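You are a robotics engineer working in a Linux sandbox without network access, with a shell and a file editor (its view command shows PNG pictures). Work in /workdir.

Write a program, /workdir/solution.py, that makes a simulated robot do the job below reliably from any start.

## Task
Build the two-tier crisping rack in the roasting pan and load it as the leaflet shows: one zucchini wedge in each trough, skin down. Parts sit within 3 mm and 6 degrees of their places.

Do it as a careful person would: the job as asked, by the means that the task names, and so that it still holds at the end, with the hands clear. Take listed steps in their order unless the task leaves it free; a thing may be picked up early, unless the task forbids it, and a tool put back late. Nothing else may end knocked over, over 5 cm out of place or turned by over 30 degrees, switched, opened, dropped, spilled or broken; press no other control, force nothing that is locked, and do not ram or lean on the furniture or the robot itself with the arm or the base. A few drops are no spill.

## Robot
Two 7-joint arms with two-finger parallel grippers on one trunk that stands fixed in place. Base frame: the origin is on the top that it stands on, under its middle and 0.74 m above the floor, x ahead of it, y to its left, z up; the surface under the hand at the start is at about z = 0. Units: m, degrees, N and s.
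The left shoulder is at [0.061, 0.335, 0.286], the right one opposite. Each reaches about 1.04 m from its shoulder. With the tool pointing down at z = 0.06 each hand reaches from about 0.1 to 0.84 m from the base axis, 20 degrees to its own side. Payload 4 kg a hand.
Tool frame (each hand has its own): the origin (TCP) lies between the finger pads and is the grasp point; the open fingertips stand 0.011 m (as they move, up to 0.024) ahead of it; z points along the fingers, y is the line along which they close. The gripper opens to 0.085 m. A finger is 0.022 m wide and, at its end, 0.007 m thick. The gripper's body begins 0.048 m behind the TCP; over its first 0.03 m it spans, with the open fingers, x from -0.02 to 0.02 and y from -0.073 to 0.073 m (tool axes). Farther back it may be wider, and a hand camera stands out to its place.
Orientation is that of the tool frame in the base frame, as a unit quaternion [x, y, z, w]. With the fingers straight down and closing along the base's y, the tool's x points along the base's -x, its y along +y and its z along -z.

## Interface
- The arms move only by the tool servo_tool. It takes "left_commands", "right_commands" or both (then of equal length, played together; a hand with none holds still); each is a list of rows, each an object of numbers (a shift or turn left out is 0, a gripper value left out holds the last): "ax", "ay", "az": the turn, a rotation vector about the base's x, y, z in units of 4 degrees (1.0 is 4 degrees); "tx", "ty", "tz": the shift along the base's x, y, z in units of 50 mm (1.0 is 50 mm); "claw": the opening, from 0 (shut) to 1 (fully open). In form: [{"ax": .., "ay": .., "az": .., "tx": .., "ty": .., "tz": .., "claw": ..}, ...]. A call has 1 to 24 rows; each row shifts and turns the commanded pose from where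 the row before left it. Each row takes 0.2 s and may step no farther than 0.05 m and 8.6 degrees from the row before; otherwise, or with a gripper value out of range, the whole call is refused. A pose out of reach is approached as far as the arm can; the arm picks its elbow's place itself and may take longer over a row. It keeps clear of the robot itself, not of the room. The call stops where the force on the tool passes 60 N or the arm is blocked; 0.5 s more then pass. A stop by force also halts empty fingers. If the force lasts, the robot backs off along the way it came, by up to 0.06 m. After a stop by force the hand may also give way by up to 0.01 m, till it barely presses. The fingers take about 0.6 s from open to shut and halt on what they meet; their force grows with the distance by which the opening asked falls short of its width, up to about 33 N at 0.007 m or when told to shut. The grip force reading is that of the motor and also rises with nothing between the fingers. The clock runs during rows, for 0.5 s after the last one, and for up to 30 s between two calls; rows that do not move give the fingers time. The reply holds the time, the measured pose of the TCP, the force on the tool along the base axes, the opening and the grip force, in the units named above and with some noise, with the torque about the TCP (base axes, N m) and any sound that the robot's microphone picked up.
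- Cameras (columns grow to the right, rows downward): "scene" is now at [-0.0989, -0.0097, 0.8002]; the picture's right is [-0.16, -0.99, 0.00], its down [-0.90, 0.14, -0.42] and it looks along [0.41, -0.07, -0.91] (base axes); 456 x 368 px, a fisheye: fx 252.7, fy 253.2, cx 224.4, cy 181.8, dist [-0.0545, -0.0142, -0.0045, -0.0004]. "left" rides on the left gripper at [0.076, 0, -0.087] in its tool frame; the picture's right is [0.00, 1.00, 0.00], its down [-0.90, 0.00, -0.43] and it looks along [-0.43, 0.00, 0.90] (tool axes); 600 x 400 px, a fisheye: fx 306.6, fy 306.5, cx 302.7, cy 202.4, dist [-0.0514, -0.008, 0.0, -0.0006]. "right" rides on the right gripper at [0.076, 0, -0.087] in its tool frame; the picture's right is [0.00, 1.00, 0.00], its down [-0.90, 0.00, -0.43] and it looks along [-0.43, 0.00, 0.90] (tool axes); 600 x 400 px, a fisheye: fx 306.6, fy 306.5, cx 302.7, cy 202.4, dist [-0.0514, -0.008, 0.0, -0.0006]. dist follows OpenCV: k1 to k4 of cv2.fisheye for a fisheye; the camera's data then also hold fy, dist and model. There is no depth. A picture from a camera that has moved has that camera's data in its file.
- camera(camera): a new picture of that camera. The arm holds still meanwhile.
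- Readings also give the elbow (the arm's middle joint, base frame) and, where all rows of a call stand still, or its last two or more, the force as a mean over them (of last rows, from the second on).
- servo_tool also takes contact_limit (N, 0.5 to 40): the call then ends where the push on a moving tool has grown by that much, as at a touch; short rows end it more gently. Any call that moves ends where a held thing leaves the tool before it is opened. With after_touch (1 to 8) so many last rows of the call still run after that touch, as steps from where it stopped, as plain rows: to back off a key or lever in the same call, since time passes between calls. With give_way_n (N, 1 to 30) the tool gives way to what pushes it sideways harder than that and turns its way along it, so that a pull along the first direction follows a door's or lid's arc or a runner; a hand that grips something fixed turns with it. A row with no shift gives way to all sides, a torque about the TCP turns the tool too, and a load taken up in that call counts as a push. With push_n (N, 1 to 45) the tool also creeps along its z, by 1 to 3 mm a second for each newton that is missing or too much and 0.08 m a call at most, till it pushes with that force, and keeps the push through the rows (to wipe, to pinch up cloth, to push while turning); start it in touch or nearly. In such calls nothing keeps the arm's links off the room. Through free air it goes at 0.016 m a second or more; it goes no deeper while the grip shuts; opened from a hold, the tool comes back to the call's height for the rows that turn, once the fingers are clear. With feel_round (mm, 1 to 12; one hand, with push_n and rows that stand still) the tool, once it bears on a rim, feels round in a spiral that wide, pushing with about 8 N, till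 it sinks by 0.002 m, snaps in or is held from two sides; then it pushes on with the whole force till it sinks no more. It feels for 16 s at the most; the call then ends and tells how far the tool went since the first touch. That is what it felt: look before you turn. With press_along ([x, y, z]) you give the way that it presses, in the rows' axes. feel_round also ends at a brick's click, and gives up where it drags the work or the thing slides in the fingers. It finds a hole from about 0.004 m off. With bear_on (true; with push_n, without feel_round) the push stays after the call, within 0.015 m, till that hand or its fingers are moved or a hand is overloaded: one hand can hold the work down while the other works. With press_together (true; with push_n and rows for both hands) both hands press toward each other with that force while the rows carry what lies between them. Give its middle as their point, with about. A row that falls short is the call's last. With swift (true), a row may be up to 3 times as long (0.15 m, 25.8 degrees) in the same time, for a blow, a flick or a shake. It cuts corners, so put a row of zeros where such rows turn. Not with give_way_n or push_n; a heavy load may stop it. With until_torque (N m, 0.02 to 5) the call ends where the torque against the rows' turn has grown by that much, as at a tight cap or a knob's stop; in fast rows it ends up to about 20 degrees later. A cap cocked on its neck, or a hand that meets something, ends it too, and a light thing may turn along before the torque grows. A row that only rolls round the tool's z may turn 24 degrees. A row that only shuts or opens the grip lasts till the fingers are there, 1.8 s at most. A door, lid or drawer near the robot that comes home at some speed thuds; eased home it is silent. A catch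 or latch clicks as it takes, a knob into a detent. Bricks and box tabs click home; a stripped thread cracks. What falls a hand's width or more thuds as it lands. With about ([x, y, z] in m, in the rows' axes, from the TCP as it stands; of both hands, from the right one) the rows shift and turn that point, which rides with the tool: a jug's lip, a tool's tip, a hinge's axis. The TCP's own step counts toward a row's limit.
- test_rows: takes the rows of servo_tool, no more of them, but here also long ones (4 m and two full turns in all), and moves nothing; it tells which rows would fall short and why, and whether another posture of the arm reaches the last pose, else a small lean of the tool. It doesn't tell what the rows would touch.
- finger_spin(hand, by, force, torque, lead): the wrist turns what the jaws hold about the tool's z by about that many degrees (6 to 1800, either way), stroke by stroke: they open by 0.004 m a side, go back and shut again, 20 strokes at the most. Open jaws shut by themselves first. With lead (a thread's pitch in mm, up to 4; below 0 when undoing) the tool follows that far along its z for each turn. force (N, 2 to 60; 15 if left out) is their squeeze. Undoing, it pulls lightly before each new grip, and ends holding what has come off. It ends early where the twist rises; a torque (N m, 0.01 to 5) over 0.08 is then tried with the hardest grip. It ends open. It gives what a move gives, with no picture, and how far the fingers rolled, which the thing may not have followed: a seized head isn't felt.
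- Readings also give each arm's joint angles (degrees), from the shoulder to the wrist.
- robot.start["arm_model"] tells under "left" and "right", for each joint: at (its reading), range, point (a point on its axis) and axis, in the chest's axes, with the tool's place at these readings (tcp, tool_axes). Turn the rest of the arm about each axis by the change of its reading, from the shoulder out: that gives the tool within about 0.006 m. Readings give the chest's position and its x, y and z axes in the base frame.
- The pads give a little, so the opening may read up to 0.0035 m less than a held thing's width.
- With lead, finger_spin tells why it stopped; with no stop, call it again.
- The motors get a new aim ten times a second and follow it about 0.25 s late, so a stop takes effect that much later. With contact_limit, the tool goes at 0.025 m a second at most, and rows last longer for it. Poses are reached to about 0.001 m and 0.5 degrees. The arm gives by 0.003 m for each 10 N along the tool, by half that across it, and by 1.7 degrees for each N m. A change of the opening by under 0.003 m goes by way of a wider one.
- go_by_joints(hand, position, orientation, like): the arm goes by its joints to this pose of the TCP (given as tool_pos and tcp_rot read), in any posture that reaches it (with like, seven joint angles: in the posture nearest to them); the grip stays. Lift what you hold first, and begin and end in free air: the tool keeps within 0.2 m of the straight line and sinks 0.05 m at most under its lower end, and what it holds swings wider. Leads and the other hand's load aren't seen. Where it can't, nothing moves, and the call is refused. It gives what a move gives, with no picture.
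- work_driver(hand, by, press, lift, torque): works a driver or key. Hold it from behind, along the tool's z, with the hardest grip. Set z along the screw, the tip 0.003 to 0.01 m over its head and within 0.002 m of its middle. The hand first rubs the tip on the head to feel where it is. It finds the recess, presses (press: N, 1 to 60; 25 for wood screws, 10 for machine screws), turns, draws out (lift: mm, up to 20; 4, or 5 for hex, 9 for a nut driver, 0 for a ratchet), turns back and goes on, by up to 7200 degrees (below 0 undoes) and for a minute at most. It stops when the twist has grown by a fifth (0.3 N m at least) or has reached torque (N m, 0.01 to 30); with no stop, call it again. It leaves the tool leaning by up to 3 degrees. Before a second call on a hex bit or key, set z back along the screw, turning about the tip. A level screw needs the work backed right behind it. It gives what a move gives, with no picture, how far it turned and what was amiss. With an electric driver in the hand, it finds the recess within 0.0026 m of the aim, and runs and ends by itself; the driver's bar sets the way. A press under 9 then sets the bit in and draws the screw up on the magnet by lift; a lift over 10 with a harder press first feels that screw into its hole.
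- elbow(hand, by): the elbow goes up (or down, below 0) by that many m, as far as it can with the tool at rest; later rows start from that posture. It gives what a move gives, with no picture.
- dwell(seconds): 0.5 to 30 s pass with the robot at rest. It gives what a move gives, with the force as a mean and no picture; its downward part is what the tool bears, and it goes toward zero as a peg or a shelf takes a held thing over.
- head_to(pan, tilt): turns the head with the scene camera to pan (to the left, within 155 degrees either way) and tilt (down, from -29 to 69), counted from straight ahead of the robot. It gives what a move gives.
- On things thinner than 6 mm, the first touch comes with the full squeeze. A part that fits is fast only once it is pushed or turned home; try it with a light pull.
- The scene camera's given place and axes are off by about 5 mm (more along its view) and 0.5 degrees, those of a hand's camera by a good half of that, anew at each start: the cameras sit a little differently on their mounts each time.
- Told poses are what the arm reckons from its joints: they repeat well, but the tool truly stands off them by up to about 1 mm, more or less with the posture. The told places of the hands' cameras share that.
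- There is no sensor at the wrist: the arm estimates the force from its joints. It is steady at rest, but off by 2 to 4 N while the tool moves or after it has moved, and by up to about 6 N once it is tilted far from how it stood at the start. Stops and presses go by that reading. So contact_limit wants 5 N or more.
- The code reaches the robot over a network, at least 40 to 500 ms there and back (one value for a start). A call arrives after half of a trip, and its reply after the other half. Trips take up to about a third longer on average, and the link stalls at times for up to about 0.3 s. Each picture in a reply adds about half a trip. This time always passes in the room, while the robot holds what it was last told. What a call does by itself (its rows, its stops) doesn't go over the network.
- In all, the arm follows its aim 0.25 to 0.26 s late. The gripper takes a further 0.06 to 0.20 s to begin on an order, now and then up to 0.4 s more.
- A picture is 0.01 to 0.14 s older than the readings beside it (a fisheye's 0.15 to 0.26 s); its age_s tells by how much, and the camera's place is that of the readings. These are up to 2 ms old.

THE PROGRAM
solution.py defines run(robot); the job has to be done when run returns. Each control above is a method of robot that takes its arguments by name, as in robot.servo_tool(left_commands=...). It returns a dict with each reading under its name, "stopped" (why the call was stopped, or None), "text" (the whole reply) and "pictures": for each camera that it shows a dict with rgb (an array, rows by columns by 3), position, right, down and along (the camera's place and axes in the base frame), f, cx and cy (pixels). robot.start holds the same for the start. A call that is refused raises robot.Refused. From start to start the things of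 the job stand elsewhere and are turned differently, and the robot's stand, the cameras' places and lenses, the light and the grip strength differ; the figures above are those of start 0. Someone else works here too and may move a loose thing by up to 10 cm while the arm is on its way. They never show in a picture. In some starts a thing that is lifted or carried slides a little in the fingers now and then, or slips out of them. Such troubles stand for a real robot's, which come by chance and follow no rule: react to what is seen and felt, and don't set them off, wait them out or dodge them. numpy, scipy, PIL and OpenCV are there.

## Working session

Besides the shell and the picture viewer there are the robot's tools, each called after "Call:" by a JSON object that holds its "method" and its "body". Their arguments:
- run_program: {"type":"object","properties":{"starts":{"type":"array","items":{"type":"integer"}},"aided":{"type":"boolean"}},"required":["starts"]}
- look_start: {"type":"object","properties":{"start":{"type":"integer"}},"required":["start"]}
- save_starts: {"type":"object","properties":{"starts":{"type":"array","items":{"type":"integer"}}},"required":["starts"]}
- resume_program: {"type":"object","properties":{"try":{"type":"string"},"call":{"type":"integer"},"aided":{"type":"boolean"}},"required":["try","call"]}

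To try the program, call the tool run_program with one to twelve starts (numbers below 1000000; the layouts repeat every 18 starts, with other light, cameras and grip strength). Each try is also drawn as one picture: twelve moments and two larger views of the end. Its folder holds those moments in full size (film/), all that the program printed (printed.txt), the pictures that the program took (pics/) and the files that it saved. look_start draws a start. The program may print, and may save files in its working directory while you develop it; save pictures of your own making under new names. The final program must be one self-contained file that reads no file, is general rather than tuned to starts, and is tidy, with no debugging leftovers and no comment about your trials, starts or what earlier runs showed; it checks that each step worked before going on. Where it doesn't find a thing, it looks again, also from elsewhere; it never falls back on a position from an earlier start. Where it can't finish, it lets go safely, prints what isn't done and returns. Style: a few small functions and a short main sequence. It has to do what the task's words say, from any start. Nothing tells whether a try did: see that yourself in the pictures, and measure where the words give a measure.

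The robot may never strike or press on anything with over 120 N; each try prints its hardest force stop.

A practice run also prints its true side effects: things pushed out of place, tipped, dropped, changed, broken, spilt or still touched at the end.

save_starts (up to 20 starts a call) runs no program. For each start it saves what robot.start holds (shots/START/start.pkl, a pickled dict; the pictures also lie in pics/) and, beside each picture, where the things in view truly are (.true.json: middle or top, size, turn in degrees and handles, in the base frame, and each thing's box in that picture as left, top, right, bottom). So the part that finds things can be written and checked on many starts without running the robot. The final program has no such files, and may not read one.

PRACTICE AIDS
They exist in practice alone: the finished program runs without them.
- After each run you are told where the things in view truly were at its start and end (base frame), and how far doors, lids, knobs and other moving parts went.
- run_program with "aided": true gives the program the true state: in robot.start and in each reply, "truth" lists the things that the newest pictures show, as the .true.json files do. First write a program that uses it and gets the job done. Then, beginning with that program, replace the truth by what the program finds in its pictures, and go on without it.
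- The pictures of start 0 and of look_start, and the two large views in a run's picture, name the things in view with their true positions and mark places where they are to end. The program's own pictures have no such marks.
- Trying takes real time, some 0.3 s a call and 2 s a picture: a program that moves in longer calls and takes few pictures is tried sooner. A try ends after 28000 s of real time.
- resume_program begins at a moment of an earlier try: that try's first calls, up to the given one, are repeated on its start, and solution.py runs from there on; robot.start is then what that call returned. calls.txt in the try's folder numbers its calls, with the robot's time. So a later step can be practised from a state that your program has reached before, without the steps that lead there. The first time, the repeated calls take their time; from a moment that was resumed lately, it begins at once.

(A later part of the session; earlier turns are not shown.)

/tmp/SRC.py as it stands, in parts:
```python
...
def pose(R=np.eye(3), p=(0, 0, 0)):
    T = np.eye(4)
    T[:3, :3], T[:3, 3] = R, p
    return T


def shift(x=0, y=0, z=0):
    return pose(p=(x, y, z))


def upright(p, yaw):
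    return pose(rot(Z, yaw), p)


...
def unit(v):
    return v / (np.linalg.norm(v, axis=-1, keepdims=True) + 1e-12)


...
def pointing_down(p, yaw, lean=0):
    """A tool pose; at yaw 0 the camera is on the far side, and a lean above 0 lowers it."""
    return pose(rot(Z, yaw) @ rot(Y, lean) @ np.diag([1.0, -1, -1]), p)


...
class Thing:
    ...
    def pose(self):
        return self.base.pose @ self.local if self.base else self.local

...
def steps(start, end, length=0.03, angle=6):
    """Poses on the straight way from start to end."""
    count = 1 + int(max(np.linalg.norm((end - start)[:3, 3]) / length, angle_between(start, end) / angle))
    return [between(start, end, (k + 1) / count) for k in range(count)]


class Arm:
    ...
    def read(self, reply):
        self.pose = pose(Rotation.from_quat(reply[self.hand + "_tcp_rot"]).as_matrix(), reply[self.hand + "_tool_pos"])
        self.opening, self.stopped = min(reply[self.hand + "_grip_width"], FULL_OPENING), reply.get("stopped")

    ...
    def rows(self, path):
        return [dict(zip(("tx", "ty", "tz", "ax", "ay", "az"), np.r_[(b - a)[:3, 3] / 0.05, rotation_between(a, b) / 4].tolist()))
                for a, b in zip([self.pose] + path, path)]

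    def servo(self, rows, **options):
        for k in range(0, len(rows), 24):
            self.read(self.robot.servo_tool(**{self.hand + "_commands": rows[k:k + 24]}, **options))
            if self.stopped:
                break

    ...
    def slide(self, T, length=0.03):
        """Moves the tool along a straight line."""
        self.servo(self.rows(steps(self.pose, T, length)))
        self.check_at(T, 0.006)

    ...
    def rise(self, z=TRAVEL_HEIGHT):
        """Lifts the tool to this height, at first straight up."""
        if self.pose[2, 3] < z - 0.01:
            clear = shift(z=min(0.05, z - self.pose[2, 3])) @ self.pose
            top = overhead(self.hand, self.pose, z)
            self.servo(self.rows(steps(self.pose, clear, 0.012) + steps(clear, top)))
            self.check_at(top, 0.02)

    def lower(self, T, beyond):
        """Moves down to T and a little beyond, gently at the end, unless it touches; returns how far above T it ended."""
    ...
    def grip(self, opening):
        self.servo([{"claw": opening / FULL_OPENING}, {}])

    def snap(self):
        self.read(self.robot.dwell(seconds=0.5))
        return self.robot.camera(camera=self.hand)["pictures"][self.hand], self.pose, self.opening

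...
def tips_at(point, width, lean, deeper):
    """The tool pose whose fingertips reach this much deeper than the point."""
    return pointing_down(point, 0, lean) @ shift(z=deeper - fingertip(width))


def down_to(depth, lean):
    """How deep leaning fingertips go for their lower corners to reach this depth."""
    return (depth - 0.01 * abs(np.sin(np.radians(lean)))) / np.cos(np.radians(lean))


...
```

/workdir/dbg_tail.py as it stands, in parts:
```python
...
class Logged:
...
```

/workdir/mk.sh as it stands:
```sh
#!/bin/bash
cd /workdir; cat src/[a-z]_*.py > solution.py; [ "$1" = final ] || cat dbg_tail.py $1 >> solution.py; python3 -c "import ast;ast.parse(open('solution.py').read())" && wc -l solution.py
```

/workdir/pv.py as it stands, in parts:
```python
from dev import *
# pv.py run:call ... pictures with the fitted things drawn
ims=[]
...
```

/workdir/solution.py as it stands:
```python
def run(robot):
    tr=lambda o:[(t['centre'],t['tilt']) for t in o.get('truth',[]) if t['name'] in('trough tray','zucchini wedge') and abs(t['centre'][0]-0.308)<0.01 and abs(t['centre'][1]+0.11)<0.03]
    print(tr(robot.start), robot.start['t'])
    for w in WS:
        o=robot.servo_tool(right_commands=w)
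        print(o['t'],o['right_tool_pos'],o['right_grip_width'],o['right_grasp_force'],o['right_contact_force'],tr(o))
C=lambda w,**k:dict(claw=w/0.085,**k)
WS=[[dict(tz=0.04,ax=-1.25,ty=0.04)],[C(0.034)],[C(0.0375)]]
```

View /workdir/v/a.png

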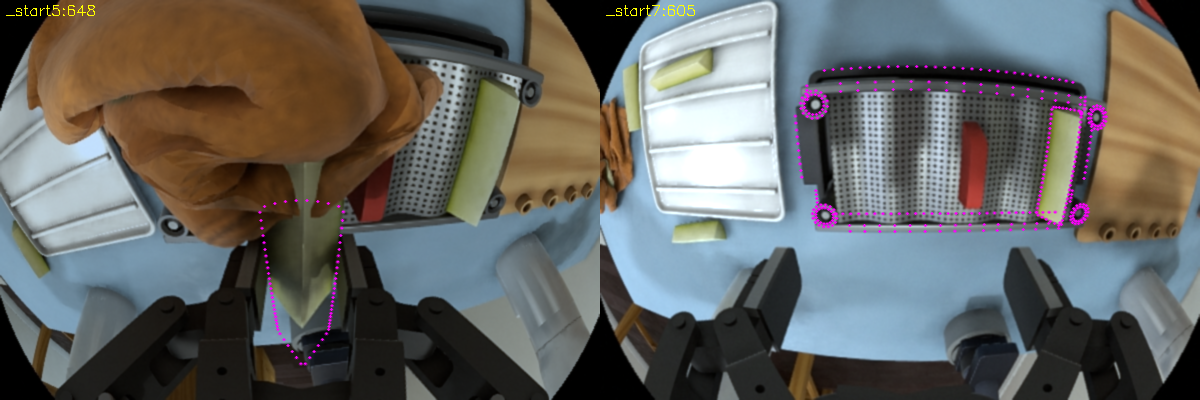

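```bash
cd /workdir && cat > x4.py <<'E'


def run(robot):
    global _R
    _R = robot = Logged(robot)
    arm = Arm(robot, 'left'); arm.gain = 1.0
    def truth(name): return [t for t in robot.latest['truth'] if t['name'] == name]
    def state(tag):
        s = truth('orange t-shirt')[0]; w = min(truth('zucchini wedge'), key=lambda t: np.linalg.norm(arm.pose[:3, 3] - t['centre']))
        print(tag, 'shirt', ((np.array(s['centre']) - c) * 1000).round().astype(int).tolist(), 'top', s['top_z'], 'wedge', w['centre'], w['tilt'], arm.opening, arm.stopped and arm.stopped[:40])
    arm.go(pointing_down((0.28, 0.55, 0.33), -90)); arm.snap()
    c = np.array(truth('orange t-shirt')[0]['centre'])
    arm.go(pointing_down((0.25, c[1] - 0.1, 0.25), -90)); arm.snap()
    w = min(truth('zucchini wedge'), key=lambda t: np.linalg.norm(c - t['centre']))
    a = rot(Z, w['yaw'] + 90) @ X
    a *= np.sign(a @ (np.array(w['centre']) - c))
    yaw = np.degrees(np.arctan2(-a[1], -a[0]))
    tool = upright(np.array(w['centre']) + 0.03 * a - Z * 0.0165, yaw) @ tips_at((0, 0, 0), 0.031, -10, down_to(0, 10))
    arm.go(shift(z=0.15) @ tool); arm.grip(0.036); arm.slide(shift(z=0.05) @ tool); arm.lower(tool, 0.002); arm.grip(0.0262)
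    state('gripped')
    T = arm.pose
    for V in VARIANT:
        if V == 'slow':
            arm.slide(shift(z=0.012) @ T, 0.004); state('up')
            for k in (0.025, 0.05, 0.075): arm.slide(shift(*(a * k + Z * 0.012)) @ T, 0.004); state('pull %.3f' % k)
        if V == 'swift':
            arm.slide(shift(z=0.014) @ T, 0.004); state('up')
            arm.servo(arm.rows([shift(*(a * 0.07 + Z * 0.02)) @ T]) + [{}], swift=True); state('pull')
        if V == 'tilt':
            end = np.array(w['centre']) - 0.05 * a; ax = np.cross(a, Z)
            P = shift(*end) @ pose(rot(ax, 25)) @ shift(*-end) @ T; b = rot(ax, 25) @ a
            arm.servo(arm.rows(steps(T, P, 0.006, 3))); state('tilted')
            for k in (0.025, 0.05, 0.075): arm.slide(shift(*(b * k)) @ P, 0.004); state('pull %.3f' % k)
    arm.snap()
    arm.rise(0.16); state('lifted'); arm.snap()
E
./mk.sh x4.py; echo "VARIANT=['slow']" >> solution.py
```

```text
1432 solution.py
```

Call:
{"method": "run_program", "body": {"starts": [0,5,10,13], "aided": true}}

```text
start 0: the program crashed; ended at 32 s after 15 calls; force stops 0; side effects: ck wedge6 is still touched; picture: runs/019_start0/film.png
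truly, at the start (base frame, m): roasting pan middle [0.308, -0.127, 0.012], turned -89.0 degrees; trough tray middle [0.28, -0.45, 0.036], turned -90.0 degrees; zucchini wedge middle [0.201, 0.275, 0.029], turned 83.0 degrees; zucchini wedge middle [0.141, 0.134, 0.015], turned 13.0 degrees; zucchini wedge middle [0.239, 0.191, 0.029], turned -74.0 degrees; zucchini wedge middle [0.446, -0.051, 0.015], turned -31.0 degrees; trough tray middle [0.418, -0.45, 0.036], turned -90.0 degrees; zucchini wedge middle [0.448, 0.319, 0.015], turned 36.0 degrees; zucchini wedge middle [0.279, 0.103, 0.028], turned -74.0 degrees; zucchini wedge middle [0.328, 0.354, 0.023], turned -31.0 degrees; zucchini wedge middle [0.439, 0.089, 0.03], turned -34.0 degrees; rack post middle [0.202, -0.287, 0.037], turned 118.0 degrees; rack post middle [0.127, -0.131, 0.037], turned 111.0 degrees; rack post middle [0.148, -0.179, 0.037], turned -105.0 degrees; rack post middle [0.144, -0.323, 0.037], turned 140.0 degrees; leaflet middle [0.612, -0.022, 0.133], turned -92.0 degrees
truly, at the end (base frame, m): roasting pan middle [0.308, -0.127, 0.012], turned -89.0 degrees; trough tray middle [0.28, -0.45, 0.036], turned -90.0 degrees; zucchini wedge middle [0.201, 0.275, 0.029], turned 83.0 degrees; zucchini wedge middle [0.141, 0.134, 0.015], turned 13.0 degrees; zucchini wedge middle [0.239, 0.191, 0.029], turned -74.0 degrees; zucchini wedge middle [0.446, -0.051, 0.015], turned -31.0 degrees; trough tray middle [0.418, -0.45, 0.036], turned -90.0 degrees; zucchini wedge middle [0.448, 0.319, 0.015], turned 36.0 degrees; zucchini wedge middle [0.279, 0.103, 0.028], turned -74.0 degrees; zucchini wedge middle [0.313, 0.327, 0.036], turned -31.0 degrees; zucchini wedge middle [0.439,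 0.089, 0.03], turned -34.0 degrees; rack post middle [0.202, -0.287, 0.037], turned 118.0 degrees; rack post middle [0.127, -0.131, 0.037], turned 111.0 degrees; rack post middle [0.148, -0.179, 0.037], turned -105.0 degrees; rack post middle [0.144, -0.323, 0.037], turned 140.0 degrees; draining platter middle [0.32, 0.175, 0.008], turned -90.0 degrees
gripped shirt [0, 1, 0] top 0.11 wedge [0.328, 0.355, 0.023] 4 0.0299 None
up shirt [0, 1, 1] top 0.111 wedge [0.328, 0.355, 0.034] 4 0.0299 None
pull 0.025 shirt [-3, -5, 0] top 0.108 wedge [0.316, 0.332, 0.035] 4 0.0299 None
Traceback (most recent call last):
  File "solution.py", line 1422, in run
    for k in (0.025, 0.05, 0.075): arm.slide(shift(*(a * k + Z * 0.012)) @ T, 0.004); state('pull %.3f' % k)
                                   ~~~~~~~~~^^^^^^^^^^^^^^^^^^^^^^^^^^^^^^^^^^^^^^^^
  File "solution.py", line 651, in slide
    self.check_at(T, 0.006)
    ~~~~~~~~~~~~~^^^^^^^^^^
  File "solution.py", line 646, in check_at
    raise Trouble(f"the {self.hand} hand did not get there: {self.stopped or 'it fell short'}")
<run_path>.Trouble: the left hand did not get there: it fell short

start 5: the program crashed; ended at 32 s after 14 calls; force stops 0; side effects: ck wedge0 is still touched; picture: runs/019_start5/film.png
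truly, at the start (base frame, m): roasting pan middle [0.319, -0.021, 0.012], turned -94.0 degrees; trough tray middle [0.28, -0.35, 0.036], turned -90.0 degrees; zucchini wedge middle [0.302, 0.454, 0.025], turned 12.0 degrees; zucchini wedge middle [0.477, 0.406, 0.023], turned -69.0 degrees; zucchini wedge middle [0.2, 0.42, 0.015], turned 81.0 degrees; zucchini wedge middle [0.119, 0.125, 0.015], turned -139.0 degrees; trough tray middle [0.418, -0.35, 0.036], turned -90.0 degrees; zucchini wedge middle [0.326, 0.364, 0.028], turned -85.0 degrees; zucchini wedge middle [0.386, 0.321, 0.028], turned -87.0 degrees; zucchini wedge middle [0.387, 0.272, 0.028], turned -80.0 degrees; zucchini wedge middle [0.396, 0.218, 0.028], turned -85.0 degrees; rack post middle [0.11, -0.471, 0.037], turned 38.0 degrees; rack post middle [0.432, -0.157, 0.037], turned -148.0 degrees; rack post middle [0.151, -0.118, 0.037], turned 72.0 degrees; rack post middle [0.11, -0.419, 0.037], turned -33.0 degrees; leaflet middle [0.61, -0.025, 0.133], turned -90.0 degrees
truly, at the end (base frame, m): roasting pan middle [0.319, -0.021, 0.012], turned -94.0 degrees; trough tray middle [0.28, -0.35, 0.036], turned -90.0 degrees; zucchini wedge middle [0.307, 0.43, 0.037], turned 12.0 degrees; zucchini wedge middle [0.477, 0.406, 0.023], turned -69.0 degrees; zucchini wedge middle [0.2, 0.42, 0.015], turned 81.0 degrees; zucchini wedge middle [0.119, 0.125, 0.015], turned -139.0 degrees; trough tray middle [0.418, -0.35, 0.036], turned -90.0 degrees; zucchini wedge middle [0.326, 0.364, 0.028], turned -85.0 degrees; zucchini wedge middle [0.386, 0.321, 0.028], turned -87.0 degrees; zucchini wedge middle [0.387, 0.272, 0.028], turned -80.0 degrees; zucchini wedge middle [0.396, 0.218, 0.028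], turned -85.0 degrees; rack post middle [0.11, -0.471, 0.037], turned 38.0 degrees; rack post middle [0.432, -0.157, 0.037], turned -148.0 degrees; rack post middle [0.151, -0.118, 0.037], turned 72.0 degrees; rack post middle [0.11, -0.419, 0.037], turned -33.0 degrees; draining platter middle [0.326, 0.29, 0.008], turned -83.0 degrees
gripped shirt [0, 0, 0] top 0.111 wedge [0.302, 0.454, 0.025] 6 0.0304 None
up shirt [-1, 1, 2] top 0.114 wedge [0.301, 0.454, 0.037] 7 0.0304 None
Traceback (most recent call last):
  File "solution.py", line 1422, in run
    for k in (0.025, 0.05, 0.075): arm.slide(shift(*(a * k + Z * 0.012)) @ T, 0.004); state('pull %.3f' % k)
                                                                                      ~~~~~^^^^^^^^^^^^^^^^^
  File "solution.py", line 1406, in state
    s = truth('orange t-shirt')[0]; w = min(truth('zucchini wedge'), key=lambda t: np.linalg.norm(arm.pose[:3, 3] - t['centre']))
        ~~~~~~~~~~~~~~~~~~~~~~~^^^
IndexError: list index out of range

start 10: the program crashed; ended at 14 s after 3 calls; force stops 0; side effects: none; picture: runs/019_start10/film.png
truly, at the start (base frame, m): roasting pan middle [0.302, 0.285, 0.012], turned -90.0 degrees; trough tray middle [0.28, -0.05, 0.036], turned -90.0 degrees; zucchini wedge middle [0.184, 0.706, 0.025], turned -129.0 degrees; zucchini wedge middle [0.155, 0.585, 0.015], turned 159.0 degrees; zucchini wedge middle [0.257, 0.601, 0.028], turned 86.0 degrees; zucchini wedge middle [0.29, 0.514, 0.028], turned 71.0 degrees; trough tray middle [0.418, -0.05, 0.036], turned -90.0 degrees; zucchini wedge middle [0.419, 0.743, 0.015], turned -29.0 degrees; zucchini wedge middle [0.383, 0.599, 0.028], turned -94.0 degrees; zucchini wedge middle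 [0.446, 0.285, 0.015], turned 69.0 degrees; zucchini wedge middle [0.292, 0.752, 0.024], turned 178.0 degrees; rack post middle [0.095, -0.115, 0.037], turned -35.0 degrees; rack post middle [0.168, 0.132, 0.037], turned -171.0 degrees; rack post middle [0.103, -0.178, 0.037], turned -1.0 degrees; rack post middle [0.138, -0.176, 0.037], turned -155.0 degrees; orange t-shirt middle [0.281, 0.836, 0.032], its own corners (two of the hem, then the upper outer ends) [[0.359, 0.84, 0.001], [0.288, 0.832, 0.001], [0.232, 0.934, 0.001], [0.34, 0.757, 0.001]], the middle of its top edge [0.199, 0.86, 0.005], 20% lying open
truly, at the end (base frame, m): roasting pan middle [0.302, 0.285, 0.012], turned -90.0 degrees; trough tray middle [0.28, -0.05, 0.036], turned -90.0 degrees; zucchini wedge middle [0.184, 0.706, 0.025], turned -129.0 degrees; zucchini wedge middle [0.155, 0.585, 0.015], turned 159.0 degrees; zucchini wedge middle [0.257, 0.601, 0.028], turned 86.0 degrees; zucchini wedge middle [0.29, 0.514, 0.028], turned 71.0 degrees; trough tray middle [0.418, -0.05, 0.036], turned -90.0 degrees; zucchini wedge middle [0.419, 0.743, 0.015], turned -29.0 degrees; zucchini wedge middle [0.383, 0.599, 0.028], turned -94.0 degrees; zucchini wedge middle [0.446, 0.285, 0.015], turned 69.0 degrees; zucchini wedge middle [0.292, 0.752, 0.024], turned 178.0 degrees; rack post middle [0.095, -0.115, 0.037], turned -35.0 degrees; rack post middle [0.168, 0.132, 0.037], turned -171.0 degrees; rack post middle [0.103, -0.178, 0.037], turned -1.0 degrees; rack post middle [0.138, -0.176, 0.037], turned -155.0 degrees; draining platter middle [0.32, 0.575, 0.008], turned -90.0 degrees
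Traceback (most recent call last):
  File "solution.py", line 1409, in run
    c = np.array(truth('orange t-shirt')[0]['centre'])
                 ~~~~~~~~~~~~~~~~~~~~~~~^^^
IndexError: list index out of range

start 13: the program crashed; ended at 32 s after 14 calls; force stops 0; side effects: ck wedge1 is still touched; picture: runs/019_start13/film.png
truly, at the start (base frame, m): roasting pan middle [0.304, -0.03, 0.012], turned -88.0 degrees; trough tray middle [0.28, -0.35, 0.036], turned -90.0 degrees; zucchini wedge middle [0.139, 0.067, 0.015], turned -1.0 degrees; zucchini wedge middle [0.331, 0.452, 0.027], turned 175.0 degrees; zucchini wedge middle [0.473, 0.253, 0.015], turned 7.0 degrees; zucchini wedge middle [0.434, 0.109, 0.022], turned 170.0 degrees; trough tray middle [0.418, -0.35, 0.036], turned -90.0 degrees; zucchini wedge middle [0.246, 0.339, 0.025], turned -173.0 degrees; zucchini wedge middle [0.407, 0.43, 0.023], turned -152.0 degrees; zucchini wedge middle [0.14, 0.228, 0.015], turned 56.0 degrees; zucchini wedge middle [0.27, 0.216, 0.028], turned -120.0 degrees; rack post middle [0.127, -0.046, 0.037], turned -148.0 degrees; rack post middle [0.101, -0.146, 0.037], turned 125.0 degrees; rack post middle [0.121, -0.441, 0.037], turned 123.0 degrees; rack post middle [0.11, -0.223, 0.037], turned 12.0 degrees; leaflet middle [0.61, -0.025, 0.133], turned -90.0 degrees
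truly, at the end (base frame, m): roasting pan middle [0.304, -0.03, 0.012], turned -88.0 degrees; trough tray middle [0.28, -0.35, 0.036], turned -90.0 degrees; zucchini wedge middle [0.139, 0.067, 0.015], turned -1.0 degrees; zucchini wedge middle [0.329, 0.428, 0.039], turned 175.0 degrees; zucchini wedge middle [0.473, 0.253, 0.015], turned 7.0 degrees; zucchini wedge middle [0.434, 0.109, 0.022], turned 170.0 degrees; trough tray middle [0.418, -0.35, 0.036], turned -90.0 degrees; zucchini wedge middle [0.246, 0.339, 0.025], turned -173.0 degrees; zucchini wedge middle [0.407, 0.43, 0.023], turned -152.0 degrees; zucchini wedge middle [0.14, 0.228, 0.015], turned 56.0 degrees; zucchini wedge middle [0.27, 0.216, 0.028], turned -120.0 degrees; rack post middle [0.127, -0.046, 0.037], turned -148.0 degrees; rack post middle [0.101, -0.146, 0.037], turned 125.0 degrees; rack post middle [0.121, -0.441, 0.037], turned 123.0 degrees; rack post middle [0.11, -0.223, 0.037], turned 12.0 degrees; draining platter middle [0.32, 0.275, 0.008], turned -90.0 degrees
gripped shirt [0, 0, 0] top 0.109 wedge [0.331, 0.452, 0.027] 12 0.0304 None
up shirt [0, 1, 1] top 0.111 wedge [0.331, 0.452, 0.039] 12 0.0304 None
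Traceback (most recent call last):
  File "solution.py", line 1422, in run
    for k in (0.025, 0.05, 0.075): arm.slide(shift(*(a * k + Z * 0.012)) @ T, 0.004); state('pull %.3f' % k)
                                                                                      ~~~~~^^^^^^^^^^^^^^^^^
  File "solution.py", line 1406, in state
    s = truth('orange t-shirt')[0]; w = min(truth('zucchini wedge'), key=lambda t: np.linalg.norm(arm.pose[:3, 3] - t['centre']))
        ~~~~~~~~~~~~~~~~~~~~~~~^^^
IndexError: list index out of range
```

```bash
cd /workdir && python3 - <<'E'
s=open('x4.py').read()
s=s.replace("""        s = truth('orange t-shirt')[0]; w =""","""        if not truth('orange t-shirt'): arm.snap()
        s = (truth('orange t-shirt') + [dict(centre=c * 0, top_z=0)])[0]; w =""")
s=s.replace("""    c = np.array(truth('orange t-shirt')[0]['centre'])
""","""    if not truth('orange t-shirt'): arm.go(pointing_down((0.28, 0.75, 0.33), -90)); arm.snap()
    c = np.array(truth('orange t-shirt')[0]['centre']); arm.check_at = lambda *a: None
""").replace("0.031, -10, down_to(0, 10)","0.031, 0, 0").replace("arm.rise(0.16); state('lifted'); arm.snap()","arm.rise(0.16); arm.snap(); state('lifted')").replace("pointing_down((0.25, c[1] - 0.1, 0.25), -90)","pointing_down((0.35, c[1] - 0.1, 0.25), 90)").replace("pointing_down((0.28, 0.55, 0.33), -90)","pointing_down((0.35, 0.45, 0.33), 90)").replace("pointing_down((0.28, 0.75, 0.33), -90)","pointing_down((0.35, 0.75, 0.33), 90)")
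open('x4.py','w').write(s)
E
./mk.sh x4.py; echo "VARIANT=['slow']" >> solution.py
```

```text
1434 solution.py
```

Call:
{"method": "run_program", "body": {"starts": [5,10,13], "aided": true}}

```text
start 5: the program ran to its end; ended at 45 s after 29 calls; force stops 0; side effects: kid tee was pushed out of place; ck wedge0 is still touched; picture: runs/020_start5/film.png
truly, at the start (base frame, m): roasting pan middle [0.319, -0.021, 0.012], turned -94.0 degrees; trough tray middle [0.28, -0.35, 0.036], turned -90.0 degrees; zucchini wedge middle [0.302, 0.454, 0.025], turned 12.0 degrees; zucchini wedge middle [0.477, 0.406, 0.023], turned -69.0 degrees; zucchini wedge middle [0.2, 0.42, 0.015], turned 81.0 degrees; zucchini wedge middle [0.119, 0.125, 0.015], turned -139.0 degrees; trough tray middle [0.418, -0.35, 0.036], turned -90.0 degrees; zucchini wedge middle [0.326, 0.364, 0.028], turned -85.0 degrees; zucchini wedge middle [0.386, 0.321, 0.028], turned -87.0 degrees; zucchini wedge middle [0.387, 0.272, 0.028], turned -80.0 degrees; zucchini wedge middle [0.396, 0.218, 0.028], turned -85.0 degrees; rack post middle [0.11, -0.471, 0.037], turned 38.0 degrees; rack post middle [0.432, -0.157, 0.037], turned -148.0 degrees; rack post middle [0.151, -0.118, 0.037], turned 72.0 degrees; rack post middle [0.11, -0.419, 0.037], turned -33.0 degrees; leaflet middle [0.61, -0.025, 0.133], turned -90.0 degrees
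truly, at the end (base frame, m): roasting pan middle [0.319, -0.021, 0.012], turned -94.0 degrees; trough tray middle [0.28, -0.35, 0.036], turned -90.0 degrees; zucchini wedge middle [0.316, 0.381, 0.154], turned 12.0 degrees; zucchini wedge middle [0.477, 0.406, 0.023], turned -69.0 degrees; zucchini wedge middle [0.2, 0.42, 0.015], turned 81.0 degrees; zucchini wedge middle [0.119, 0.125, 0.015], turned -139.0 degrees; trough tray middle [0.418, -0.35, 0.036], turned -90.0 degrees; zucchini wedge middle [0.335, 0.324, 0.028], turned -69.0 degrees; zucchini wedge middle [0.389, 0.312, 0.028], turned -69.0 degrees; zucchini wedge middle [0.387, 0.271, 0.028], turned -79.0 degrees; zucchini wedge middle [0.396, 0.218, 0.028], turned -85.0 degrees; rack post middle [0.11, -0.471, 0.037], turned 38.0 degrees; rack post middle [0.432, -0.157, 0.037], turned -148.0 degrees; rack post middle [0.151, -0.118, 0.037], turned 72.0 degrees; rack post middle [0.11, -0.419, 0.037], turned -33.0 degrees; draining platter middle [0.326, 0.29, 0.008], turned -83.0 degrees
gripped shirt [-1, -1, 0] top 0.11 wedge [0.301, 0.455, 0.025] 7 0.0304 None
up shirt [-1, 1, 2] top 0.113 wedge [0.301, 0.455, 0.037] 7 0.0304 None
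pull 0.025 shirt [-279, -536, -32] top 0 wedge [0.306, 0.43, 0.036] 8 0.0304 None
pull 0.050 shirt [-279, -536, -32] top 0 wedge [0.312, 0.406, 0.037] 8 0.0304 None
pull 0.075 shirt [-279, -536, -32] top 0 wedge [0.317, 0.382, 0.037] 8 0.0304 None
lifted shirt [-279, -536, -32] top 0 wedge [0.316, 0.381, 0.154] 8 0.0304 None

start 10: the program ran to its end; ended at 34 s after 28 calls; force stops 0; side effects: kid tee was pushed out of place; ck wedge7 is still touched; picture: runs/020_start10/film.png
truly, at the start (base frame, m): roasting pan middle [0.302, 0.285, 0.012], turned -90.0 degrees; trough tray middle [0.28, -0.05, 0.036], turned -90.0 degrees; zucchini wedge middle [0.184, 0.706, 0.025], turned -129.0 degrees; zucchini wedge middle [0.155, 0.585, 0.015], turned 159.0 degrees; zucchini wedge middle [0.257, 0.601, 0.028], turned 86.0 degrees; zucchini wedge middle [0.29, 0.514, 0.028], turned 71.0 degrees; trough tray middle [0.418, -0.05, 0.036], turned -90.0 degrees; zucchini wedge middle [0.419, 0.743, 0.015], turned -29.0 degrees; zucchini wedge middle [0.383, 0.599, 0.028], turned -94.0 degrees; zucchini wedge middle [0.446, 0.285, 0.015], turned 69.0 degrees; zucchini wedge middle [0.292, 0.752, 0.024], turned 178.0 degrees; rack post middle [0.095, -0.115, 0.037], turned -35.0 degrees; rack post middle [0.168, 0.132, 0.037], turned -171.0 degrees; rack post middle [0.103, -0.178, 0.037], turned -1.0 degrees; rack post middle [0.138, -0.176, 0.037], turned -155.0 degrees; orange t-shirt middle [0.281, 0.836, 0.032], its own corners (two of the hem, then the upper outer ends) [[0.359, 0.84, 0.001], [0.288, 0.832, 0.001], [0.232, 0.934, 0.001], [0.34, 0.757, 0.001]], the middle of its top edge [0.199, 0.86, 0.005], 20% lying open
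truly, at the end (base frame, m): roasting pan middle [0.302, 0.285, 0.012], turned -90.0 degrees; trough tray middle [0.28, -0.05, 0.036], turned -90.0 degrees; zucchini wedge middle [0.184, 0.706, 0.025], turned -129.0 degrees; zucchini wedge middle [0.155, 0.585, 0.015], turned 159.0 degrees; zucchini wedge middle [0.257, 0.601, 0.028], turned 86.0 degrees; zucchini wedge middle [0.29, 0.514, 0.028], turned 71.0 degrees; trough tray middle [0.418, -0.05, 0.036], turned -90.0 degrees; zucchini wedge middle [0.419, 0.743, 0.015], turned -29.0 degrees; zucchini wedge middle [0.383, 0.599, 0.028], turned -94.0 degrees; zucchini wedge middle [0.446, 0.285, 0.015], turned 69.0 degrees; zucchini wedge middle [0.29, 0.676, 0.156], turned 178.0 degrees; rack post middle [0.095, -0.115, 0.037], turned -35.0 degrees; rack post middle [0.168, 0.132, 0.037], turned -171.0 degrees; rack post middle [0.103, -0.178, 0.037], turned -1.0 degrees; rack post middle [0.138, -0.176, 0.037], turned -155.0 degrees; orange t-shirt middle [0.277, 0.783, 0.061], its own corners (two of the hem, then the upper outer ends) [[0.36, 0.831, 0.002], [0.293, 0.831, 0.002], [0.212, 0.892, 0.001], [0.321, 0.68, 0.089]], the middle of its top edge [0.234, 0.747, 0.025], 23% lying open
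gripped shirt [0, 0, 0] top 0.112 wedge [0.292, 0.752, 0.024] 1 0.0304 None
up shirt [1, 1, 2] top 0.116 wedge [0.292, 0.751, 0.036] 1 0.0304 None
pull 0.025 shirt [-2, -13, 1] top 0.113 wedge [0.29, 0.727, 0.036] 1 0.0304 None
pull 0.050 shirt [-281, -836, -32] top 0 wedge [0.289, 0.702, 0.036] 1 0.0304 None
pull 0.075 shirt [-281, -836, -32] top 0 wedge [0.289, 0.677, 0.036] 1 0.0304 None
lifted shirt [-4, -53, 29] top 0.172 wedge [0.29, 0.676, 0.156] 1 0.0304 None

start 13: the program ran to its end; ended at 46 s after 29 calls; force stops 0; side effects: kid tee was pushed out of place; ck wedge1 is still touched; picture: runs/020_start13/film.png
truly, at the start (base frame, m): roasting pan middle [0.304, -0.03, 0.012], turned -88.0 degrees; trough tray middle [0.28, -0.35, 0.036], turned -90.0 degrees; zucchini wedge middle [0.139, 0.067, 0.015], turned -1.0 degrees; zucchini wedge middle [0.331, 0.452, 0.027], turned 175.0 degrees; zucchini wedge middle [0.473, 0.253, 0.015], turned 7.0 degrees; zucchini wedge middle [0.434, 0.109, 0.022], turned 170.0 degrees; trough tray middle [0.418, -0.35, 0.036], turned -90.0 degrees; zucchini wedge middle [0.246, 0.339, 0.025], turned -173.0 degrees; zucchini wedge middle [0.407, 0.43, 0.023], turned -152.0 degrees; zucchini wedge middle [0.14, 0.228, 0.015], turned 56.0 degrees; zucchini wedge middle [0.27, 0.216, 0.028], turned -120.0 degrees; rack post middle [0.127, -0.046, 0.037], turned -148.0 degrees; rack post middle [0.101, -0.146, 0.037], turned 125.0 degrees; rack post middle [0.121, -0.441, 0.037], turned 123.0 degrees; rack post middle [0.11, -0.223, 0.037], turned 12.0 degrees; leaflet middle [0.61, -0.025, 0.133], turned -90.0 degrees
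truly, at the end (base frame, m): roasting pan middle [0.304, -0.03, 0.012], turned -88.0 degrees; trough tray middle [0.28, -0.35, 0.036], turned -90.0 degrees; zucchini wedge middle [0.139, 0.067, 0.015], turned -1.0 degrees; zucchini wedge middle [0.325, 0.378, 0.154], turned 175.0 degrees; zucchini wedge middle [0.473, 0.253, 0.015], turned 7.0 degrees; zucchini wedge middle [0.434, 0.109, 0.022], turned 170.0 degrees; trough tray middle [0.418, -0.35, 0.036], turned -90.0 degrees; zucchini wedge middle [0.246, 0.339, 0.025], turned -173.0 degrees; zucchini wedge middle [0.407, 0.43, 0.023], turned -152.0 degrees; zucchini wedge middle [0.14, 0.228, 0.015], turned 56.0 degrees; zucchini wedge middle [0.27, 0.216, 0.028], turned -120.0 degrees; rack post middle [0.127, -0.046, 0.037], turned -148.0 degrees; rack post middle [0.101, -0.146, 0.037], turned 125.0 degrees; rack post middle [0.121, -0.441, 0.037], turned 123.0 degrees; rack post middle [0.11, -0.223, 0.037], turned 12.0 degrees; draining platter middle [0.32, 0.275, 0.008], turned -90.0 degrees
gripped shirt [0, 0, 0] top 0.109 wedge [0.332, 0.452, 0.027] 12 0.0304 None
up shirt [0, 1, 2] top 0.111 wedge [0.331, 0.452, 0.039] 12 0.0304 None
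pull 0.025 shirt [-282, -535, -31] top 0 wedge [0.33, 0.427, 0.04] 12 0.0304 None
pull 0.050 shirt [-282, -535, -31] top 0 wedge [0.327, 0.402, 0.039] 12 0.0304 None
pull 0.075 shirt [-282, -535, -31] top 0 wedge [0.325, 0.378, 0.039] 12 0.0304 None
lifted shirt [-282, -535, -31] top 0 wedge [0.325, 0.378, 0.154] 12 0.0301 None
```

```bash
cd /workdir && cat runs/020_start10/calls.txt | cut -c1-100 | head -18; grep -n claw runs/020_start5/calls.txt runs/020_start13/calls.txt | cut -c1-120; cat > x5.py <<'E'


def run(robot):
    global _R
    _R = robot = Logged(robot)
    class S: start = {**robot.start, 'pictures': {'left': dict(right=X, down=Y, along=Z, position=X)}}
    arm = Arm(S, 'left'); arm.robot = robot; arm.gain = 1.0; arm.check_at = lambda *a: None
    robot.head_to(pan=62, tilt=50)
    ims = []; c = []
    def state(tag):
        p, _, _ = arm.snap(); t1 = robot.latest['truth']
        sc = robot.camera(camera='scene'); tr = t1 + sc['truth']
        s = [t for t in tr if 'shirt' in t['name']]; w = min([t for t in tr if 'wedge' in t['name']], key=lambda t: np.linalg.norm(arm.pose[:3, 3] - t['centre']))
        if s and not c: c.append(np.array(s[0]['centre']))
        print(tag, s and ((np.array(s[0]['centre']) - c[0]) * 1000).round().astype(int).tolist(), s and s[0]['top_z'], 'wedge', w['centre'], w['tilt'], arm.opening, arm.stopped and arm.stopped[:40])
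        im = cv2.resize(p['rgb'][:, 100:500], (300, 300)); cv2.putText(im, tag, (5, 15), 0, 0.5, (255, 255, 0), 1); ims.append(im)
        cv2.imwrite('strip.png', np.vstack([np.hstack((ims + [im * 0] * 4)[k:k + 4]) for k in range(0, len(ims), 4)])[..., ::-1])
    T = arm.pose; a = -unit(T[:3, 0] * [1, 1, 0]); side = np.cross(a, Z); end = T[:3, 3] - 0.08 * a - 0.012 * Z
    def about(p, axis, deg): return shift(*p) @ pose(rot(axis, deg)) @ shift(*-p)
    def to(P, l=0.006, g=3): arm.servo(arm.rows(steps(arm.pose, P, l, g)))
    def swift(path): arm.servo(arm.rows(path), swift=True)
    state('gripped')
    exec(PLAN, {**globals(), **locals()})
E
./mk.sh x5.py; cat >> solution.py <<'E'
PLAN='''
P = about(end, side, 30) @ T
to(P); state('tilt30')
b = rot(side, 30) @ a
for k in range(3):
    Q = shift(*b * 0.07) @ P
    swift([Q, Q, P, P] * 3); state('shake')
to(shift(*b * 0.07) @ P); state('out')
to(shift(z=0.04) @ arm.pose); state('up')
'''
E
```

```text
1 2.6 s go_by_joints
2 3.7 s dwell
3 3.8 s camera
4 6.4 s go_by_joints
5 7.4 s dwell
6 7.5 s camera
7 9.0 s go_by_joints
8 10.1 s dwell
9 10.1 s camera
10 11.7 s go_by_joints
11 13.2 s servo_tool
12 14.6 s servo_tool
13 16.9 s servo_tool
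14 18.7 s servo_tool
15 19.9 s servo_tool
16 21.2 s servo_tool
17 23.2 s servo_tool
18 25.1 s servo_tool
1420 solution.py
```

Call:
{"method": "resume_program", "body": {"try": "020_start10", "call": 15, "aided": true}}

```text
start 10: the program ran to its end; ended at 48 s after 28 calls; force stops 0; side effects: ck wedge7 is still touched; picture: runs/021_start10/film.png
truly, at the start (base frame, m): roasting pan middle [0.302, 0.285, 0.012], turned -90.0 degrees; trough tray middle [0.28, -0.05, 0.036], turned -90.0 degrees; zucchini wedge middle [0.184, 0.706, 0.025], turned -129.0 degrees; zucchini wedge middle [0.155, 0.585, 0.015], turned 159.0 degrees; zucchini wedge middle [0.257, 0.601, 0.028], turned 86.0 degrees; zucchini wedge middle [0.29, 0.514, 0.028], turned 71.0 degrees; trough tray middle [0.418, -0.05, 0.036], turned -90.0 degrees; zucchini wedge middle [0.419, 0.743, 0.015], turned -29.0 degrees; zucchini wedge middle [0.383, 0.599, 0.028], turned -94.0 degrees; zucchini wedge middle [0.446, 0.285, 0.015], turned 69.0 degrees; zucchini wedge middle [0.292, 0.752, 0.024], turned 178.0 degrees; rack post middle [0.095, -0.115, 0.037], turned -35.0 degrees; rack post middle [0.168, 0.132, 0.037], turned -171.0 degrees; rack post middle [0.103, -0.178, 0.037], turned -1.0 degrees; rack post middle [0.138, -0.176, 0.037], turned -155.0 degrees; orange t-shirt middle [0.281, 0.836, 0.032], its own corners (two of the hem, then the upper outer ends) [[0.359, 0.84, 0.001], [0.288, 0.832, 0.001], [0.232, 0.934, 0.001], [0.34, 0.757, 0.001]], the middle of its top edge [0.199, 0.86, 0.005], 20% lying open
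truly, at the end (base frame, m): roasting pan middle [0.302, 0.285, 0.012], turned -90.0 degrees; trough tray middle [0.28, -0.05, 0.036], turned -90.0 degrees; zucchini wedge middle [0.184, 0.706, 0.025], turned -129.0 degrees; zucchini wedge middle [0.155, 0.585, 0.015], turned 159.0 degrees; zucchini wedge middle [0.257, 0.601, 0.028], turned 86.0 degrees; zucchini wedge middle [0.29, 0.514, 0.028], turned 71.0 degrees; trough tray middle [0.418, -0.05, 0.036], turned -90.0 degrees; zucchini wedge middle [0.419, 0.743, 0.015], turned -29.0 degrees; zucchini wedge middle [0.383, 0.599, 0.028], turned -94.0 degrees; zucchini wedge middle [0.446, 0.285, 0.015], turned 69.0 degrees; zucchini wedge middle [0.289, 0.703, 0.123], turned 178.0 degrees; rack post middle [0.095, -0.115, 0.037], turned -35.0 degrees; rack post middle [0.168, 0.132, 0.037], turned -171.0 degrees; rack post middle [0.103, -0.178, 0.037], turned -1.0 degrees; rack post middle [0.138, -0.176, 0.037], turned -155.0 degrees; draining platter middle [0.32, 0.575, 0.008], turned -90.0 degrees
gripped [0, 0, 0] 0.112 wedge [0.292, 0.752, 0.024] 1 0.0304 None
tilt30 [0, 2, 1] 0.107 wedge [0.292, 0.762, 0.049] 30 0.0304 None
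shake [-2, -2, -11] 0.072 wedge [0.292, 0.763, 0.048] 30 0.0304 None
shake [-5, 1, -12] 0.065 wedge [0.292, 0.763, 0.048] 30 0.0304 None
shake [-6, 1, -12] 0.062 wedge [0.292, 0.762, 0.049] 31 0.0304 None
out [] [] wedge [0.29, 0.703, 0.083] 30 0.0304 None
up [] [] wedge [0.289, 0.703, 0.123] 30 0.0304 None
```

View /workdir/runs/021_start10/strip.png

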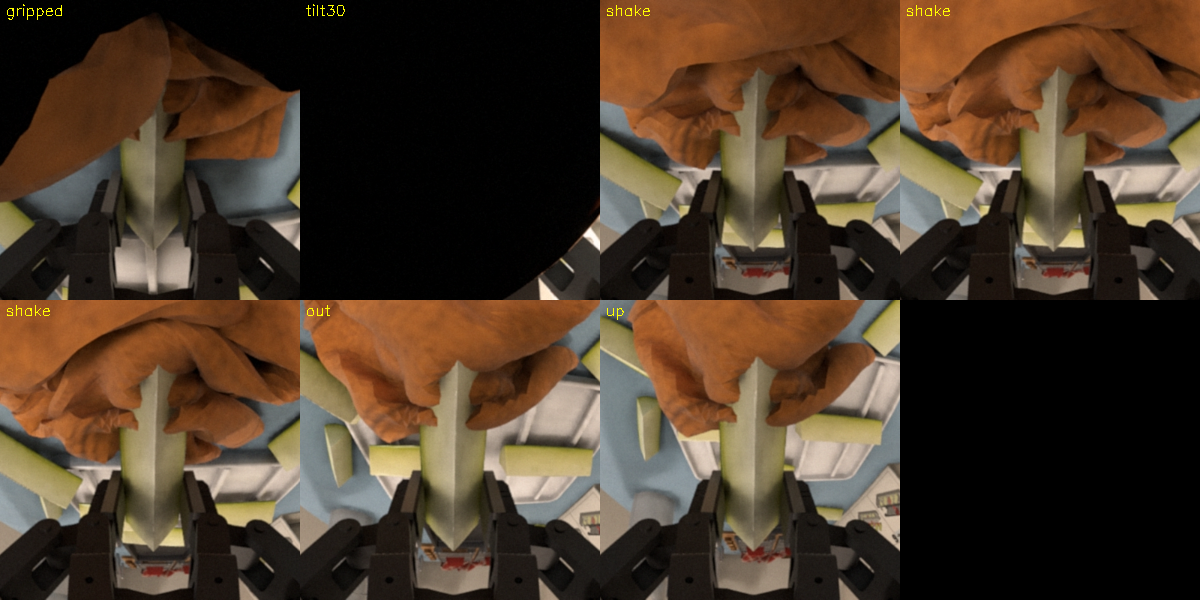

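```bash
cd /workdir && head -14 runs/020_start5/calls.txt | tr '\n' ';'; ./mk.sh x5.py; cat >> solution.py <<'E'
PLAN='''
to(shift(z=0.24) @ T, 0.01)
to(shift(0.05, -0.2, 0.26) @ T, 0.01); state('up')
r = Arm(type('S', (), dict(start={**robot.start, 'pictures': {'right': dict(right=X, down=Y, along=Z, position=X)}})), 'right'); r.robot = robot; r.check_at = lambda *a: None
def look(dirn, dist):
    w = arm.pose[:3, 3] - 0.045 * unit(-arm.pose[:3, 0] * [1, 1, 0]) * -1 - 0.008 * Z
    along = unit(np.array(dirn, float)); right = unit(np.cross(along, Z)); down = np.cross(along, right)
    Rm = np.array([[0, 1, 0], [-0.9, 0, -0.435], [-0.435, 0, 0.9]]).T
    R = Rotation.from_matrix(np.c_[right, down, along] @ Rm.T).as_matrix()
    p = w - dist * along - R @ HAND_CAMERA
    try: robot.go_by_joints(hand='right', position=p.tolist(), orientation=Rotation.from_matrix(R).as_quat().tolist())
    except robot.Refused as e: print(e); return
    robot.dwell(seconds=0.5); im = robot.camera(camera='right')['pictures']['right']['rgb']
    ims.append(cv2.resize(im[125:275, 225:375], (300, 300), interpolation=cv2.INTER_CUBIC))
look((0, 1, 0), 0.2); look((0, 1, 0.3), 0.2)
to(about(arm.pose[:3, 3], Z, -60) @ arm.pose); look((0, 1, 0.0), 0.17); look((0, 1, -0.4), 0.19)
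to(about(arm.pose[:3, 3], Z, -45) @ arm.pose); look((0, 1, -0.2), 0.17)
state('end')
'''
E
```

```text
1 11.4 s go_by_joints;2 12.6 s dwell;3 12.7 s camera;4 14.4 s go_by_joints;5 15.6 s dwell;6 15.8 s camera;7 17.5 s go_by_joints;8 19.2 s servo_tool;9 20.7 s servo_tool;10 23.1 s servo_tool;11 25.2 s servo_tool;12 26.6 s servo_tool;13 27.9 s servo_tool;14 30.0 s servo_tool;1420 solution.py
```

Call:
{"method": "resume_program", "body": {"try": "020_start5", "call": 12, "aided": true}}

```text
start 5: the program ran to its end; ended at 75 s after 24 calls; force stops 0; side effects: kid tee was pushed out of place; picture: runs/022_start5/film.png
truly, at the start (base frame, m): roasting pan middle [0.319, -0.021, 0.012], turned -94.0 degrees; trough tray middle [0.28, -0.35, 0.036], turned -90.0 degrees; zucchini wedge middle [0.302, 0.454, 0.025], turned 12.0 degrees; zucchini wedge middle [0.477, 0.406, 0.023], turned -69.0 degrees; zucchini wedge middle [0.2, 0.42, 0.015], turned 81.0 degrees; zucchini wedge middle [0.119, 0.125, 0.015], turned -139.0 degrees; trough tray middle [0.418, -0.35, 0.036], turned -90.0 degrees; zucchini wedge middle [0.326, 0.364, 0.028], turned -85.0 degrees; zucchini wedge middle [0.386, 0.321, 0.028], turned -87.0 degrees; zucchini wedge middle [0.387, 0.272, 0.028], turned -80.0 degrees; zucchini wedge middle [0.396, 0.218, 0.028], turned -85.0 degrees; rack post middle [0.11, -0.471, 0.037], turned 38.0 degrees; rack post middle [0.432, -0.157, 0.037], turned -148.0 degrees; rack post middle [0.151, -0.118, 0.037], turned 72.0 degrees; rack post middle [0.11, -0.419, 0.037], turned -33.0 degrees; leaflet middle [0.61, -0.025, 0.133], turned -90.0 degrees
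truly, at the end (base frame, m): roasting pan middle [0.319, -0.021, 0.012], turned -94.0 degrees; trough tray middle [0.28, -0.35, 0.036], turned -90.0 degrees; zucchini wedge middle [0.363, 0.207, 0.064], turned -26.0 degrees; zucchini wedge middle [0.477, 0.406, 0.023], turned -69.0 degrees; zucchini wedge middle [0.2, 0.42, 0.015], turned 81.0 degrees; zucchini wedge middle [0.119, 0.125, 0.015], turned -139.0 degrees; trough tray middle [0.418, -0.35, 0.036], turned -90.0 degrees; rack post middle [0.432, -0.157, 0.037], turned -148.0 degrees; rack post middle [0.151, -0.118, 0.037], turned 72.0 degrees; orange t-shirt middle [0.37, 0.299, 0.048], its own corners (two of the hem, then the upper outer ends) [[0.39, 0.337, 0.024], [0.351, 0.452, 0.002], [0.29, 0.412, 0.008], [0.403, 0.183, 0.018]], the middle of its top edge [0.377, 0.269, 0.043], 26% lying open; draining platter middle [0.326, 0.29, 0.008], turned -83.0 degrees; leaflet middle [0.61, -0.025, 0.133], turned -90.0 degrees
gripped [0, 0, 0] 0.111 wedge [0.301, 0.455, 0.025] 7 0.0304 None
up [56, -203, 107] 0.291 wedge [0.352, 0.256, 0.281] 12 0.0304 None
it found no way there; nothing moved
it found no way there; nothing moved
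it found no way there; nothing moved
end [92, -236, 16] 0.117 wedge [0.363, 0.207, 0.064] 35 0.0264 None
```

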